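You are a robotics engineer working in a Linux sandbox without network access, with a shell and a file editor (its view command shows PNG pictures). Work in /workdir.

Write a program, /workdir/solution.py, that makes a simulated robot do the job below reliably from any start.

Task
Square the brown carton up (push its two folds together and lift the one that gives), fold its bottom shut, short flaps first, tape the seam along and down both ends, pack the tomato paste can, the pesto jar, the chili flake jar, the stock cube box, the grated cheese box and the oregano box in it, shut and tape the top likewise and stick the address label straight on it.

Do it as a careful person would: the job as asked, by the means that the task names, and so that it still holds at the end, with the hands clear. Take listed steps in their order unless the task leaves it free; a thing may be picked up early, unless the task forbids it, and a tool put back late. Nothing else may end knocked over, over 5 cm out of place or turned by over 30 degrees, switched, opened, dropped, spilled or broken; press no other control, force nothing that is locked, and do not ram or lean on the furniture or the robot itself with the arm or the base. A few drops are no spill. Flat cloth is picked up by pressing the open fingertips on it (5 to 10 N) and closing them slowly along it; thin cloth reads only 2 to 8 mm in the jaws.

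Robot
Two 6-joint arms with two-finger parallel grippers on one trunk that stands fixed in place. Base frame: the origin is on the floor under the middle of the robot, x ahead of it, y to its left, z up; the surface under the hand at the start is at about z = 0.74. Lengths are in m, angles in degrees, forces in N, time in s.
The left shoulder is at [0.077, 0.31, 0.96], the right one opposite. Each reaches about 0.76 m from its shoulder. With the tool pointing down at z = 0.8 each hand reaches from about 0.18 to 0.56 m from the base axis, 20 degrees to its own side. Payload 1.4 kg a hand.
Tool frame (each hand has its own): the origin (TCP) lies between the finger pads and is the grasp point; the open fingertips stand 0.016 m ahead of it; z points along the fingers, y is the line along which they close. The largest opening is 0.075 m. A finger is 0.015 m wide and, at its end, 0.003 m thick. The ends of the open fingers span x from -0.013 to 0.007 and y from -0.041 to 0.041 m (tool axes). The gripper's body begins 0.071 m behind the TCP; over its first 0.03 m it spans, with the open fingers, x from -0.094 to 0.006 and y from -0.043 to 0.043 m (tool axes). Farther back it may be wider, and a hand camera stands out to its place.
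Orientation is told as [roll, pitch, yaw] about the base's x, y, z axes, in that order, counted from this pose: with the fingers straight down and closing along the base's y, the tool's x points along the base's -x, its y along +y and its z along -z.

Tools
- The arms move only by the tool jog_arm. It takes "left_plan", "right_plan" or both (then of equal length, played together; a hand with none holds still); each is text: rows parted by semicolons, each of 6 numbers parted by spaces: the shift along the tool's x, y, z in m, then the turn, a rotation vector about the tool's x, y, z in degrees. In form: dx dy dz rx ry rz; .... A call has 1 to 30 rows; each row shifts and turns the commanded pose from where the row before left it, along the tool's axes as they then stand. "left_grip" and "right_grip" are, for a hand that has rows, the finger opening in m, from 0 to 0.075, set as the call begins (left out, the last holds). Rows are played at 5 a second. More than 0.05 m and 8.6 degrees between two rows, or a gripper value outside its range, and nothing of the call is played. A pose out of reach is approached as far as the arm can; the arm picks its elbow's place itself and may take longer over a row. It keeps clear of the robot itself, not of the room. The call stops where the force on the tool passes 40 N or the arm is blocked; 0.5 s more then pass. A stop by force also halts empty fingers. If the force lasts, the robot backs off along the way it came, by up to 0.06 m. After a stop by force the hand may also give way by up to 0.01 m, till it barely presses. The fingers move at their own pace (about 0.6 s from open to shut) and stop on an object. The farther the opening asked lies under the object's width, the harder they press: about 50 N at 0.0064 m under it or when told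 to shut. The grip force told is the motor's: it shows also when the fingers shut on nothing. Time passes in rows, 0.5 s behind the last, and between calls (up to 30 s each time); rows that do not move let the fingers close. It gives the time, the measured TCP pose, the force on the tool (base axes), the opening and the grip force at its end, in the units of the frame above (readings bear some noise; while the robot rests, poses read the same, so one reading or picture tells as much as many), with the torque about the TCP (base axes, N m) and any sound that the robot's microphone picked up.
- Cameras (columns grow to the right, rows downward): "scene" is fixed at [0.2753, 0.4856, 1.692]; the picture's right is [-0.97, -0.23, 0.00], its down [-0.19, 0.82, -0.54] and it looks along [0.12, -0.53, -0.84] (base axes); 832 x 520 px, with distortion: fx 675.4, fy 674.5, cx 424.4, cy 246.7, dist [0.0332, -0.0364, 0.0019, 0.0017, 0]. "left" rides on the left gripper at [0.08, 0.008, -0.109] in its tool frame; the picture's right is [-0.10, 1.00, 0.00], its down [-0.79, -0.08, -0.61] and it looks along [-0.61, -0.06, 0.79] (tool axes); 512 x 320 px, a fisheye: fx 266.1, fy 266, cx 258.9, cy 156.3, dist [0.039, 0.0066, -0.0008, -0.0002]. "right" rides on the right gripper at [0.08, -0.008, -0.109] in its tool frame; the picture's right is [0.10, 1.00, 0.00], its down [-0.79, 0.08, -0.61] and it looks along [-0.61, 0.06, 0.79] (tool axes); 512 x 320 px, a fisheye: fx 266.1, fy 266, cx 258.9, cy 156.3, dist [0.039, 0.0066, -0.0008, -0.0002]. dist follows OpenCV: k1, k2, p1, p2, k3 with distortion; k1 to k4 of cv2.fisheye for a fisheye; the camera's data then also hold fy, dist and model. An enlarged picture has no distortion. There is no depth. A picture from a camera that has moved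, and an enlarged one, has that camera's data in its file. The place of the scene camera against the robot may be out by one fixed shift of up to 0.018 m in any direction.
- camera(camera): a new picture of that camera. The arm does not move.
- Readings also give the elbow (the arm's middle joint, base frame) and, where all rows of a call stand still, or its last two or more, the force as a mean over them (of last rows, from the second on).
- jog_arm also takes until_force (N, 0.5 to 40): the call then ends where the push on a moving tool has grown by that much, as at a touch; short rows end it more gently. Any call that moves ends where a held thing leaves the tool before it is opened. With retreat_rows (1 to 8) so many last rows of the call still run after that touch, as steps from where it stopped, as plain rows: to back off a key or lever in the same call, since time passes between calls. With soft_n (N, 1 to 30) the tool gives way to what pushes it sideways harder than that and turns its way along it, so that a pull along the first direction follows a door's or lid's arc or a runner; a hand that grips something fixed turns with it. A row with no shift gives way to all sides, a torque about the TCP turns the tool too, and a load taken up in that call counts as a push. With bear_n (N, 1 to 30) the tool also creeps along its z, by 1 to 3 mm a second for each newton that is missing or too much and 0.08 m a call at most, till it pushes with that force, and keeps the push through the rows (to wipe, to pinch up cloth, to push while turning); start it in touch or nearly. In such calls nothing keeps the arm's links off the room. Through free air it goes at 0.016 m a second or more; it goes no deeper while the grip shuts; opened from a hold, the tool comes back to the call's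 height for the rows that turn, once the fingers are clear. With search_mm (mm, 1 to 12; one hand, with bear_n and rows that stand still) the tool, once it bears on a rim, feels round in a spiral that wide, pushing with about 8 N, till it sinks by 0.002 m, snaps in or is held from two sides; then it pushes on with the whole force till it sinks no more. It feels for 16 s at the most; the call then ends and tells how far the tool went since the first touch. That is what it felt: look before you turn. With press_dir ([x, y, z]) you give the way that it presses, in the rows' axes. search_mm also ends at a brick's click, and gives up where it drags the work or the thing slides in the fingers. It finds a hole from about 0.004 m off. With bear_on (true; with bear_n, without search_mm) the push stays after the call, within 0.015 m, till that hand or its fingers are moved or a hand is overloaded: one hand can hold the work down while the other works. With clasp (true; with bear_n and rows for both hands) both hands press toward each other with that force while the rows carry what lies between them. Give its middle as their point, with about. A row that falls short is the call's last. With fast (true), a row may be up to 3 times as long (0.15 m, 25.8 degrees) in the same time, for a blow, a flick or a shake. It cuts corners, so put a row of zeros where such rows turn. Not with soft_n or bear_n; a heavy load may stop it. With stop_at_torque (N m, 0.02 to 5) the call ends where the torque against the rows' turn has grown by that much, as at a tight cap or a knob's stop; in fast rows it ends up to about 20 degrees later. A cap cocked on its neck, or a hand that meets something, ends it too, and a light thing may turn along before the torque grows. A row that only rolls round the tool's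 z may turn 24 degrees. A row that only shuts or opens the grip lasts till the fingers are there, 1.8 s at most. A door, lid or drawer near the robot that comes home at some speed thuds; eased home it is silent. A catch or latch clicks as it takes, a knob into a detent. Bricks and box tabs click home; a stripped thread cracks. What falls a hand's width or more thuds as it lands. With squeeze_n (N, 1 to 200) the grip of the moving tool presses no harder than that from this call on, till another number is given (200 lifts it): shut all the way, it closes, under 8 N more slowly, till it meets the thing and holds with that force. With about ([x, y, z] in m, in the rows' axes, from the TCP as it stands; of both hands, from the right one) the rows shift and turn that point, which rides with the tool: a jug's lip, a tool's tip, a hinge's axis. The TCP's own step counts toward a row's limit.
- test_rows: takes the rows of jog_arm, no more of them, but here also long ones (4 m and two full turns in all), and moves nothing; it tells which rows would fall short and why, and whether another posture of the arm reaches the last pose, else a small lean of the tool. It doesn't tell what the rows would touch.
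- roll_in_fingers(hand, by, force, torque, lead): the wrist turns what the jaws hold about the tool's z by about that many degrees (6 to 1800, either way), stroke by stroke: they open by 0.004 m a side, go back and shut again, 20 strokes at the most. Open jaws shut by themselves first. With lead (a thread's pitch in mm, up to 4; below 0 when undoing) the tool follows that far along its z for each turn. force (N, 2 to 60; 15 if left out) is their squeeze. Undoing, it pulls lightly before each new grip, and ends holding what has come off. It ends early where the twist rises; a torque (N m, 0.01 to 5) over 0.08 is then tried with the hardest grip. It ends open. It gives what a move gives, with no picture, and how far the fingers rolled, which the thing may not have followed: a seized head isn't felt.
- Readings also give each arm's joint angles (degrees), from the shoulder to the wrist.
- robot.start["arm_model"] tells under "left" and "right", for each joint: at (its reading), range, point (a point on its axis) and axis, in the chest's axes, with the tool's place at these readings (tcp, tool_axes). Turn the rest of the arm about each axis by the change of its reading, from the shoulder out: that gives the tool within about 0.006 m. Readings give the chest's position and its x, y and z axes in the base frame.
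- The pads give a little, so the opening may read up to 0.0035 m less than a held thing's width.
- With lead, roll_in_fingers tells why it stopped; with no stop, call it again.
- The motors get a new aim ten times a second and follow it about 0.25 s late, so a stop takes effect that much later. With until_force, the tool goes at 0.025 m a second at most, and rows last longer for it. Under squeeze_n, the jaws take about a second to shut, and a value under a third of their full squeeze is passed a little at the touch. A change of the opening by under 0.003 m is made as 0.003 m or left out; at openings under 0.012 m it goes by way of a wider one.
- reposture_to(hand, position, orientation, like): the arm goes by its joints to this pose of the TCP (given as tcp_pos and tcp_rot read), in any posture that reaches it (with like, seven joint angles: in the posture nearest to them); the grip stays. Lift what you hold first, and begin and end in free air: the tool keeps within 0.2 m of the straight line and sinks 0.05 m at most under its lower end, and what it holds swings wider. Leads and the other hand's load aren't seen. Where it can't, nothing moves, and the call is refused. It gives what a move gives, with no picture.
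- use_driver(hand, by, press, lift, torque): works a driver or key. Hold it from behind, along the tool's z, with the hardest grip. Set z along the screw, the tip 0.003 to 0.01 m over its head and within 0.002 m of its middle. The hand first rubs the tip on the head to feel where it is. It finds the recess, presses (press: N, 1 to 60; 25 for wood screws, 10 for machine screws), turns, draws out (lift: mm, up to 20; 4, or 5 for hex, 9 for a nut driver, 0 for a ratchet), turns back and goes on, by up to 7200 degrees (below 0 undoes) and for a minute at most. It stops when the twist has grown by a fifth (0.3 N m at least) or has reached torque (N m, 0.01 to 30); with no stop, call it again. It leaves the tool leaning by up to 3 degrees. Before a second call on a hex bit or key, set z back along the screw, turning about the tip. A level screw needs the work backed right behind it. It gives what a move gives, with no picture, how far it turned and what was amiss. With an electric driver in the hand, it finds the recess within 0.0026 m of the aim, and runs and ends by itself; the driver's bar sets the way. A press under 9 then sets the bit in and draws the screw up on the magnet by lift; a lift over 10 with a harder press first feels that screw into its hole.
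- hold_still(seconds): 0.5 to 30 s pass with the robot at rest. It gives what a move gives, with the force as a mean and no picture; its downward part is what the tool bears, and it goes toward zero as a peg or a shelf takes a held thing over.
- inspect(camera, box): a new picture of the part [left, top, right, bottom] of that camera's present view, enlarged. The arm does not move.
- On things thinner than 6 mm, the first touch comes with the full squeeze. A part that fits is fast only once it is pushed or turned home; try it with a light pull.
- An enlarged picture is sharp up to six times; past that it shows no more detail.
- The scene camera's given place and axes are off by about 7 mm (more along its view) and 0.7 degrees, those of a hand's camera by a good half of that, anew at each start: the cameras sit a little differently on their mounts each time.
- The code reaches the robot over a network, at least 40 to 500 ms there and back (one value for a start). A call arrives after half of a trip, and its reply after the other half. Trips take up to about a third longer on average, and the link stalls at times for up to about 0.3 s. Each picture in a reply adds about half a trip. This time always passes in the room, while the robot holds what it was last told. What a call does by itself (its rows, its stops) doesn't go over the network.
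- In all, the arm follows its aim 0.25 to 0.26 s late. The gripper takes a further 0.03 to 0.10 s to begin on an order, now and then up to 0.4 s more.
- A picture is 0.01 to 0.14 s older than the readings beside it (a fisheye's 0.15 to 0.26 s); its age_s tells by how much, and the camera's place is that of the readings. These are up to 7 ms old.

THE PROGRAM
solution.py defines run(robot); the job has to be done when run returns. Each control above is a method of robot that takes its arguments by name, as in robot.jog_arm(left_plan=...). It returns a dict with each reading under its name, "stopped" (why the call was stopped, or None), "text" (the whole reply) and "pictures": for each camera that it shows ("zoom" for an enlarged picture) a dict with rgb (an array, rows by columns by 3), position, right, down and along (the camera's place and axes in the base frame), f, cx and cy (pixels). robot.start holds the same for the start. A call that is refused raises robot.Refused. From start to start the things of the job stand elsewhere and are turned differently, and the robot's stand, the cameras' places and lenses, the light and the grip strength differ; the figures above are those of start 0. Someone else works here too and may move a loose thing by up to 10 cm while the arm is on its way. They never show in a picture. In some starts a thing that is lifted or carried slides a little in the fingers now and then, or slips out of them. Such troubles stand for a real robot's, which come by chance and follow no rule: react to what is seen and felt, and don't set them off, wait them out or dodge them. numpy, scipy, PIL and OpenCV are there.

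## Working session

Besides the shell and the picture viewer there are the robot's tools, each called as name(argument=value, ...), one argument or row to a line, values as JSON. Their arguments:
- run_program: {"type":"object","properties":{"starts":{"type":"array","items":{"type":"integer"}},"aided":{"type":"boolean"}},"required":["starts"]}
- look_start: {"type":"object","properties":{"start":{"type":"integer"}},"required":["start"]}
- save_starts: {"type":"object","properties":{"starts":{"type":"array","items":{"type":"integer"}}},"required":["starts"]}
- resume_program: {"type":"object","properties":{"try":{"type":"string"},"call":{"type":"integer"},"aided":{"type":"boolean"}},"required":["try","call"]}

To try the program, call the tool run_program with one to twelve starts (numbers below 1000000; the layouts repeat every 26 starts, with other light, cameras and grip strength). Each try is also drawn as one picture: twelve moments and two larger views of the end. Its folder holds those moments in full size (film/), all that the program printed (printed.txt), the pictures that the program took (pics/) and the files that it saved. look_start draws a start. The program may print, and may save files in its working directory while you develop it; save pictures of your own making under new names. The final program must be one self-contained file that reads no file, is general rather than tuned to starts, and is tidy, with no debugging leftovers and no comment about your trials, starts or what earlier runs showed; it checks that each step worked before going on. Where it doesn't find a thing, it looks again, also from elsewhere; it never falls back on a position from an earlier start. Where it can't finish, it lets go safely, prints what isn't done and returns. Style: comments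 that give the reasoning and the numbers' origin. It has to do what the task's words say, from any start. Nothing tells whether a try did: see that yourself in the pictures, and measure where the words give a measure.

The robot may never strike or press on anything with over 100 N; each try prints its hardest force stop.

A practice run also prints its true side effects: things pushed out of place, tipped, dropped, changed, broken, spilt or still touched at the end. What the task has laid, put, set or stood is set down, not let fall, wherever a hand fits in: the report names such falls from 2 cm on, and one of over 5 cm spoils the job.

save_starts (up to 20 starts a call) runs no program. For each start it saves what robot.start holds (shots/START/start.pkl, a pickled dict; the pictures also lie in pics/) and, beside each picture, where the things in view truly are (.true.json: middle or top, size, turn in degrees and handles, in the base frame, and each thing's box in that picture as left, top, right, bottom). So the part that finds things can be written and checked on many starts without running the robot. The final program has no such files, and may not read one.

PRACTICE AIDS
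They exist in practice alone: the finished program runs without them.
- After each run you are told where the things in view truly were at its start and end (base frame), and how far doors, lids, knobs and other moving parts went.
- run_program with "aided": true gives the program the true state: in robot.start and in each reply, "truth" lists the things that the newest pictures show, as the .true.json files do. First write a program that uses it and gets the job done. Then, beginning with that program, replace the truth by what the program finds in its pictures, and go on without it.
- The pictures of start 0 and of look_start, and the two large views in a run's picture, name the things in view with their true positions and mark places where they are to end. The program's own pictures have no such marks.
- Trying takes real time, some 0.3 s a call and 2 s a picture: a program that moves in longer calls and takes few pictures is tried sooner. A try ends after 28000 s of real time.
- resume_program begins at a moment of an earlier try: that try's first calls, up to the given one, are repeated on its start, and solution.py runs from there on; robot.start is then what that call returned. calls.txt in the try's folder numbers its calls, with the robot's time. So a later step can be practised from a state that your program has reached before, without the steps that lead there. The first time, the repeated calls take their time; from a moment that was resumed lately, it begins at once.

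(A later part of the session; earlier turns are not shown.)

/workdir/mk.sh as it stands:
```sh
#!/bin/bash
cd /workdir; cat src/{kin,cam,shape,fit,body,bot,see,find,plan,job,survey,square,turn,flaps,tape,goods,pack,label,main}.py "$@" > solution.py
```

```bash
cd /workdir && cat src/bot.py
```

```text
class Trouble(Exception):
    """A step did not work out; the message says what was seen or felt."""


STIFFNESS = vec(400, 400, 400, 12, 12, 12)      # N m per rad, command against reading
FLEX = vec(0, 0.05, 0.03, 0.5, 0.5, 0.3)        # degrees per N m, reading against the true joint
GIVE = np.degrees(1 / STIFFNESS) + FLEX
# What calibration may find: six joint offsets (degrees); shift (m) and turn (degrees) of the whole arm,
# counted at the fingertips in a middle posture, where the readings are best; the same of the camera
# on the hand.  Means and spreads come from pictures of things whose places were known.
ERROR_MEAN = vec(0, 0.15, -0.2, 0.5, 0, 0, 0.002, 0.0014, 0.0044, 0, -0.4, 0, 0.0005, -0.002, 0.0015, -0.3, 0, 0)
ERROR_SPREAD = vec(0.5, 0.6, 0.6, 2.7, 1.5, 2.2, 0.002, 0.002, 0.0012, 0.3, 0.4, 0.1, 0.003, 0.003, 0.004, 0.35, 0.25, 0.25)
JOINT_STEP = vec(2.5, 2.5, 2.5, 4, 4, 8)        # degrees that move the hand by about 15 mm
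NO_FORCE = NO_SHIFT = np.zeros(3)


def small_pose(x):
    return pose(x[:3], from_rotvec(x[3:6]))


def read_pose(reply, hand):
    return pose(reply[hand + '_tcp_pos'], rpy_to_axes(reply[hand + '_tcp_rot']))


@functools.lru_cache(16)
def shoulder(hand, error):
    middle = pose((0.42, 0.28 * SIDE[hand], 0.88), DOWN)
    return pose(middle[:3, 3]) @ small_pose(error[6:12]) @ pose(-forward(hand, inverse(hand, middle) + error[:6])[:3, 3])


class Key:
    """A true tool pose, with the force the tool is to exert there at the point `at` (tool frame).

    Along `firm`, the normal of a surface that does not yield, that surface sets the place.
    """

    def __init__(self, T, force=NO_FORCE, at=TIP, firm=NO_FORCE):
        self.T, self.force, self.at, self.firm = T, np.asarray(force, float), np.asarray(at, float), firm

    def towards(self, other, s):
        """The way to another key, on which the point `at` goes straight."""
        R = blend(self.T, other.T, s)[:3, :3]
        point = (1 - s) * apply(self.T, other.at) + s * apply(other.T, other.at)
        return Key(pose(point - R @ other.at, R), self.force + s * (other.force - self.force), other.at)


class Arm:
    """Turns motor readings into true poses and wished poses into motor commands."""

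    def __init__(self, hand, start):
        self.hand, self.error = hand, ERROR_MEAN.copy()
        self.lens = View(start['pictures'][hand])
        self.lens.hide(carried(hand_balls(OPEN), read_pose(start, hand)))
        self.mount = inv(read_pose(start, hand)) @ self.lens.T
        self.q = self.aim = inverse(hand, read_pose(start, hand))
        self.gap = self.grip = OPEN
        self.load, self.weight = None, None     # what it holds: balls, and (newtons, place), tool frame
        self.goal = Key(self.tool())

    def bent(self):
        """The readings plus what the links yield to their weight and to the load the motors hold."""
        return self.q + FLEX * (weight_torques(self.hand, self.q) + STIFFNESS * np.radians(self.q - self.aim))

    def tool(self, q=None, error=None):
        error = self.error if error is None else error
        return shoulder(self.hand, tuple(error)) @ forward(self.hand, (self.bent() if q is None else q) + error[:6])

    def camera(self, q=None, error=None):
        error = self.error if error is None else error
        return self.tool(q, error) @ self.mount @ small_pose(error[12:])

    def command(self, key):
        """Motor angles for a key: the soft joints are aimed beyond it by what the forces bend them."""
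        q = inverse(self.hand, inv(shoulder(self.hand, tuple(self.error))) @ key.T)
        torque = jacobian(self.hand, q, apply(key.T, key.at))[:3].T @ key.force if key.force.any() else np.zeros(6)
        if self.weight:
            torque += self.weight[0] * jacobian(self.hand, q, apply(key.T, self.weight[1]))[2]
        return q - self.error[:6] - FLEX * weight_torques(self.hand, q) + GIVE * torque

    def margin(self, key):
        """Degrees left to the arm's limits; each 2 mm left to the robot's body count as one."""
        q = self.command(key if isinstance(key, Key) else Key(key))
        margin = joint_margin(q)
        if margin < 0:
            return margin
        frames, T = link_frames(self.hand, q)
        return min(margin, 500 * body_room(np.vstack([link_balls(self.hand, frames), carried(hand_balls(0.04), T)])) + 1)

    def miss(self, key=None):
        """Where the tool's point is, counted from where the key wants it."""
        key = key or self.goal
        return apply(self.tool(), key.at) - apply(key.T, key.at)

    def holds(self, width):
        """Whether the fingers stand on something that wide; the pads give by up to 3.5 mm."""
        return -0.005 < self.gap - width < 0.003

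    def balls(self, T=None, gap=None):
        return arm_balls(self.hand, self.goal.T if T is None else T, self.gap if gap is None else gap, self.load)


class Bot:
    """Both arms: moves given as true poses, and pictures with their true cameras."""

    def __init__(self, robot):
        self.robot, self.reply = robot, robot.start
        self.arms = {h: Arm(h, robot.start) for h in HANDS}

    def call(self, name, **arguments):
        reply = getattr(self.robot, name)(**arguments)
        if 'left_tcp_pos' in reply:
            self.reply = reply
            for hand, arm in self.arms.items():
                arm.q, arm.gap = inverse(hand, read_pose(reply, hand)), reply[hand + '_finger_gap']
        return reply

    def picture(self, camera, reply=None):
        view = View((reply or self.call('camera', camera=camera))['pictures'][camera])
        view.hand = camera if camera in HANDS else None
        if view.hand:
            view.q = self.arms[camera].bent()
            view.T = self.arms[camera].camera()
        view.hide(np.vstack([arm.balls(arm.tool()) for arm in self.arms.values()]))
        return view

    def play(self, aims, grips=None, **options):
        """Send motor angles, one set a row; raises Trouble if the arms are stopped."""
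        for hand, grip in (grips or {}).items():
            self.arms[hand].grip = grip
            options[hand + '_grip'] = grip
        for first in range(0, max(map(len, aims.values())), 30):
            for hand, rows in aims.items():
                poses = [forward(hand, q) for q in [self.arms[hand].aim] + rows[first:first + 30]]
                steps = [inv(a) @ b for a, b in zip(poses, poses[1:])]
                options[hand + '_plan'] = ';'.join('%.6f %.6f %.6f %.4f %.4f %.4f' % (*D[:3, 3], *rotvec(D[:3, :3]))
                                                   for D in steps)
            reply = self.call('jog_arm', **options)
            stopped = reply['stopped'] or next((name for name in reply if 'out of reach' in name), None)
            for hand, rows in aims.items():
                self.arms[hand].aim = rows[first:first + 30][-1]
            if stopped:
                self.regain(*aims)
                raise Trouble(stopped)

    def regain(self, *hands):
        """After a stop the robot's command is no longer known; set it anew to where the arm stands."""
        for hand in hands:
            arm, reading = self.arms[hand], self.reply
            arm.aim = arm.q
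            try:
                self.call('reposture_to', hand=hand, position=reading[hand + '_tcp_pos'],
                          orientation=reading[hand + '_tcp_rot'], like=reading[hand + '_joint angles'])
            except self.robot.Refused:
                pass
            arm.goal = Key(arm.tool())

    def follow(self, aims, grips=None, step=0.045, turn=8.0, rest=0, **options):
        """Go through motor angles by the joints, in as many rows as step (m) and turn (degrees) ask."""
        count = max(map(len, aims.values()))
        ways = {h: [self.arms[h].aim] + q + [q[-1]] * (count - len(q)) for h, q in aims.items()}
        rows = {h: [] for h in ways}
        for i in range(count):
            n = 1
            while True:
                parts = {h: np.linspace(w[i], w[i + 1], n + 1) for h, w in ways.items()}
                worst = max(stride(forward(h, a), forward(h, b), step, turn)
                            for h, p in parts.items() for a, b in zip(p, p[1:]))
                if worst <= 1:
                    break
                n = max(n + 1, int(n * worst))
            for h in rows:
                rows[h] += list(parts[h][1:])
        self.play({h: r + r[-1:] * rest for h, r in rows.items()}, grips, **options)

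    def move(self, paths, grips=None, step=0.02, turn=6.0, rest=0, **options):
        """Go straight from key to key, both hands in step."""
        count = max(map(len, paths.values()))
        keys = {h: [self.arms[h].goal] + [k if isinstance(k, Key) else Key(k) for k in p + p[-1:] * (count - len(p))]
                for h, p in paths.items()}
        aims = {h: [] for h in keys}
        for i in range(count):
            n = math.ceil(max(max(stride(k[i].T, k[i + 1].T, step, turn),
                                  np.linalg.norm(k[i + 1].force - k[i].force) / 4, 1) for k in keys.values()) - 1e-6)
            for h, k in keys.items():
                for j in range(n):
                    key = k[i].towards(k[i + 1], (j + 1) / n)
                    if self.arms[h].margin(key) < 0.2:
                        raise Trouble('the %s hand cannot reach %s' % (h, np.round(key.T[:3, 3], 2)))
                    aims[h].append(self.arms[h].command(key))
        for h, k in keys.items():
            self.arms[h].goal = k[-1]
        self.follow(aims, grips, rest=rest, **options)

    def steer(self, paths, gain=0.8, limit=0.025, step=0.02):
        """Go key by key, and aim each beyond its place by what the ones before were missed.

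        A newton more than reckoned bends a wrist by up to 5 mm at the fingertip; this takes it out again.
        """
        trims = {h: np.zeros(3) for h in paths}
        for keys in zip(*paths.values()):
            self.move({h: [Key(shifted(k.T, trims[h]), k.force, k.at)] for h, k in zip(paths, keys)}, step=step)
            for hand, key in zip(paths, keys):
                miss = self.arms[hand].miss(key)
                if np.linalg.norm(miss) > 0.032:
                    raise Trouble('the %s hand is held up at %s' % (hand, np.round(apply(key.T, key.at), 2)))
                trim = trims[hand] - gain * miss
                trim -= key.firm * (key.firm @ trim)
                trims[hand] = trim * min(1.0, limit / (np.linalg.norm(trim) + 1e-9))
            trace('steer', self, paths, keys)  #D

    def travel(self, goals, obstacles, grips=None, room=0.025, rest=0):
        """Go by the joints to far poses, round the obstacles and the other arm."""
        shutting = {h: grip for h, grip in (grips or {}).items() if grip < self.arms[h].gap - 0.02}
        if shutting:
            self.play({h: [self.arms[h].aim] * 2 for h in shutting}, shutting)
        ways = {h: self.route(h, T, obstacles, room, (grips or {}).get(h)) for h, T in goals.items()}
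        if len(goals) == 2 and not (all(ways.values()) and self.pass_each_other(ways)):
            for hand in sorted(goals, key=lambda h: ways[h] is None):
                self.travel({hand: goals[hand]}, obstacles, grips and {h: grips[h] for h in grips if h == hand}, room, rest)
            return
        for hand, way in ways.items():
            if way is None and room > 0.015:
                return self.travel(goals, obstacles, grips, 0.012, rest)
            if way is None:
                raise Trouble('no free way for the %s hand to %s' % (hand, np.round(goals[hand][:3, 3], 2)))
        for hand, T in goals.items():
            self.arms[hand].goal = Key(T)
        self.follow({h: [self.arms[h].command(Key(T)) for T in w[1:]] for h, w in ways.items()}, grips, rest=rest)

    def pass_each_other(self, ways):
        count = max(map(len, ways.values()))
        padded = {h: w + w[-1:] * (count - len(w)) for h, w in ways.items()}
        for i in range(count - 1):
            legs = [[self.arms[h].balls(forward(h, q)) for q in np.linspace(inverse(h, w[i]), inverse(h, w[i + 1]), 12)]
                    for h, w in padded.items()]
            if min(apart(a, b) for a, b in zip(*legs)) < 0.02:
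                return False
        return True

    def route(self, hand, goal, obstacles, room, grip=None):
        """Poses to pass through, or None.  Near its ends a way may be as tight as those ends are."""
        arm, other = self.arms[hand], self.arms[OTHER[hand]].balls()
        start, gap = arm.goal.T, max(arm.gap, grip or 0)
        if arm.margin(goal) < 0.5:
            return None

        def free(T):
            balls = arm.balls(T, gap)
            return min(clearance(balls, obstacles), apart(balls, other) - 0.01, body_room(balls) + 0.015)

        ends = [(T[:3, 3], free(T)) for T in (start, goal)]

        def is_open(q):
            T = forward(hand, q)
            return free(T) >= min([room] + [c - 0.002 + 0.1 * np.linalg.norm(T[:3, 3] - p) for p, c in ends])

        def grow(tree, target):
            """Lead the way that ends nearest to the target on towards it; tells whether it got there."""
            way = min(tree, key=lambda w: np.linalg.norm((w[-1] - target) / JOINT_STEP))
            leg = joint_leg(way[-1], target)[1:]
            reached = list(itertools.takewhile(is_open, leg))
            if reached and arm.margin(forward(hand, reached[-1])) > 1:
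                tree.append(way + reached[-1:])
                return len(reached) == len(leg)

        def shortest(way):
            skips = (i for i in range(len(way) - 1, 1, -1) if all(map(is_open, joint_leg(way[0], way[i]))))
            return way[:1] + shortest(way[next(skips, 1):]) if len(way) > 2 else way

        # Two trees of ways grow from the ends till they can be joined: at first each climbs to where there is
        # most room, then they branch by chance, mostly near their ends or an easy posture.
        trees = [[inverse(hand, start)]], [[inverse(hand, goal)]]
        if all(map(is_open, joint_leg(trees[0][0][0], trees[1][0][0]))):
            return [start, goal]
        climbed = [start, goal]
        for attempt in range(900):
            side = attempt % 2
            near, far = trees[side], trees[1 - side]
            if attempt < 16:
                climbed[side] = way_up(arm, climbed[side], gap, arm.load, obstacles, 0.015)[-1]
                target = inverse(hand, climbed[side])
            else:
                around = near[CHANCE.integers(len(near))][-1] if CHANCE.random() < 0.7 else inverse(hand, parked(hand))
                target = np.clip(around + CHANCE.normal(size=6) * JOINT_STEP * CHANCE.choice((2, 6)), Q_LOW + 6, Q_HIGH - 6)
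            grow(near, target)
            if grow(far, near[-1][-1]):
                way = shortest((near[-1] + far[-1][-2::-1])[::1 - 2 * side])
                return [start] + [forward(hand, q) for q in way[1:-1]] + [goal]
        return None

    def close(self, hand, gap):
        """Shut the fingers to that gap.  The jolt of a first touch may halt them; then they go on from there."""
        try:
            self.move({hand: [self.arms[hand].goal]}, {hand: gap}, rest=2)
        except Trouble:
            self.move({hand: [self.arms[hand].goal]}, {hand: gap}, rest=2)

    def wait(self, seconds):
        self.call('hold_still', seconds=seconds)


def parked(hand):
    return pose([0.3, 0.42 * SIDE[hand], 1.06], rot(Z, 10 * SIDE[hand]) @ rot(Y, -30) @ DOWN)


def stride(A, B, step, turn):
    """How many rows of that size lie between two poses."""
    D = inv(A) @ B
    return max(np.linalg.norm(D[:3, 3]) / step, np.linalg.norm(rotvec(D[:3, :3])) / turn)


def joint_leg(a, b):
    return np.linspace(a, b, int(max(np.abs(b - a) / JOINT_STEP)) + 2)
```

```bash
cd /workdir && ./mk.sh exp/dev2.py exp/t2.py && python3 -c "import ast;ast.parse(open('solution.py').read())" && grep -n -i "reposture" runs/102_start74/calls.txt | cut -c1-200 | head; cat an.py; cat src/main.py
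```

```text
426:426 832.0 s reposture_to
582:582 1108.2 s reposture_to
#!/usr/bin/env python3
# anomalies of the newest run (or the one named), one block a start
import sys,glob,re,os
runs=sorted(glob.glob('/workdir/runs/*'),key=lambda f:int(os.path.basename(f).split('_')[0]))
tag=sys.argv[1] if len(sys.argv)>1 and sys.argv[1]!='-' else os.path.basename(runs[-1]).split('_')[0]
limit=int(sys.argv[2]) if len(sys.argv)>2 else 7
for d in sorted((r for r in runs if os.path.basename(r).startswith(tag)),key=lambda f:int(f.split('start')[1])):
    if not os.path.exists(d+'/out.txt'): print(d,'no log'); continue
    st=0; out=[]; end=''; n='0'; looks=0; skew=''; t=''
    for l in open(d+'/out.txt',errors='replace'):
        l=l.strip(); m=re.search(r'== (\d+) .*call (\d+) t (\d+)',l)
        k=re.search(r'(?:^|[\]>])(\d+) \w',l); n=k.group(1) if k else n
        for s in re.findall(r'<(\d+ (?!snap)[^>]*)>',l): out.append('s%d <%s>'%(st,s))
        l=re.sub(r'\[[^\]]*\]|<[^>]*>','',l)
        if m: st=int(m.group(1))+1; n=m.group(2); t=m.group(3)
        if 'label seen' in l: skew='skew '+l.split()[-1]
        if 'TRUE' in l: out.append('s%d '%st+l.replace('90,90,90,90','T'))
        elif re.search('Backing off|FAILED|GAVE|  ! ',l): out.append('s%d @%s '%(st,n)+l.replace('Backing off: ','').replace('the ','')[:230 if 'FAILED' in l else 80])
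        if l.endswith('END'): end='END'
    s=int(d.split('start')[1]); print('#%d L%d %s t%s %s'%(s,s%26,end or 'stopped s%d'%st,t,skew))
    seen=[]
    for o in out:
        key=re.sub(r'[-\d.]+','',o[3:])+o[:3]
        if seen and seen[-1][0]==key: seen[-1][2]+=1
        else: seen.append([key,o,1])
    for _,o,c in seen[:limit]: print('  ',o[:240],'x%d'%c if c>1 else '')
    if len(seen)>limit: print('   ...',len(seen)-limit,'more; last:',seen[-1][1][:160])


def stages(job):
    """The job in order: each step's name, a check whether it is done, and a try at it.

    The places named (x, y, phi) are the middles of the regions in which the arms reach all that the step needs.
    """
    def rests(turns):
        return lambda: job.carton.turns == turns

    def folded(walls, end, angle):
        return lambda: min(job.carton.angle(wall, end) for wall in walls) > angle

    def lane(x):
        return [(x, job.carton.place[1], 0)]

    def by_the_goods():
        return [(job.table_edge + 0.06, 0.05, 0)]

    return [
        ('find the things', lambda: 'clutter' not in job.things, lambda: survey(job)),
        ('open the carton', lambda: job.carton.shear > 45, lambda: job.do(opening, lane(0.5))),
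        ('stand it bottom up', rests(1), lambda: turn_on(job, [(0.42, -0.06, 0)])),
        ('square it', lambda: abs(job.carton.shear - 90) < 7, lambda: job.do(twist_square, [(0.42, -0.06, 0)])),
        # The short flaps have to spring back to about level, or the long ones would jam on them.
        ('fold the short bottom flaps', folded(SHORT, BOTTOM, 78), lambda: job.do(fold, [(0.42, -0.06, 0)], SHORT, BOTTOM, 147)),
        ('fold the long bottom flaps', folded(LONG, BOTTOM, 42), lambda: job.do(fold, [(0.45, -0.11, 36)], LONG, BOTTOM, 90)),
        ('tape the bottom', folded(LONG, BOTTOM, 80), lambda: seal(job, BOTTOM, [(0.47, -0.12, 30), (0.46, -0.11, 10), (0.48, -0.07, 38)])),
        ('lay it on its back', rests(2), lambda: turn_on(job, lane(0.52))),
        ('stand it on its bottom', rests(3), lambda: turn_on(job, by_the_goods())),
        *(('pack the ' + name, lambda name=name: name in job.packed, lambda: pack(job, by_the_goods())) for name in GOODS),
        ('fold the short top flaps', folded(SHORT, TOP, 55), lambda: job.do(fold, [(0.42, -0.06, 22)], SHORT, TOP, 107)),
        ('fold the long top flaps', folded(LONG, TOP, 42), lambda: job.do(close_top, [(0.44, -0.06, 26)])),
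        ('tape the top', folded(LONG, TOP, 80), lambda: seal(job, TOP, [(0.5, -0.135, 8), (0.535, -0.08, 18)])),
        ('put the tape gun back', lambda: job.gun_home is None, lambda: return_gun(job)),
        ('stick the label on', lambda: job.label_skew is not None, lambda: label_carton(job, [(0.48, -0.1, 0)]))]


def accomplish(job, done, attempt):
    """Try a step till it is seen to be done; after a mishap get clear and see how the carton stands."""
    mishap, job.setbacks = False, []
    for _ in range(6):
        try:
            if mishap:
                job.withdraw()
                if 'clutter' not in job.things:
                    job.look_at_carton()
            mishap = False
            if not done():
                attempt()
        except (Trouble, job.bot.robot.Refused) as trouble:
            print('Backing off:', trouble)
            mishap = True
        if not mishap and done():
            return True
        if job.carton:
            job.setbacks.append(job.carton.place)
    return False


def run(robot):
    job = Job(robot)
    todo = stages(job)
    while todo and accomplish(job, *todo[0][1:]):
        del todo[0]
    job.park(*HANDS)
    print('Not done: ' + ', '.join(name for name, _, _ in todo) if todo else 'All done.')
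```

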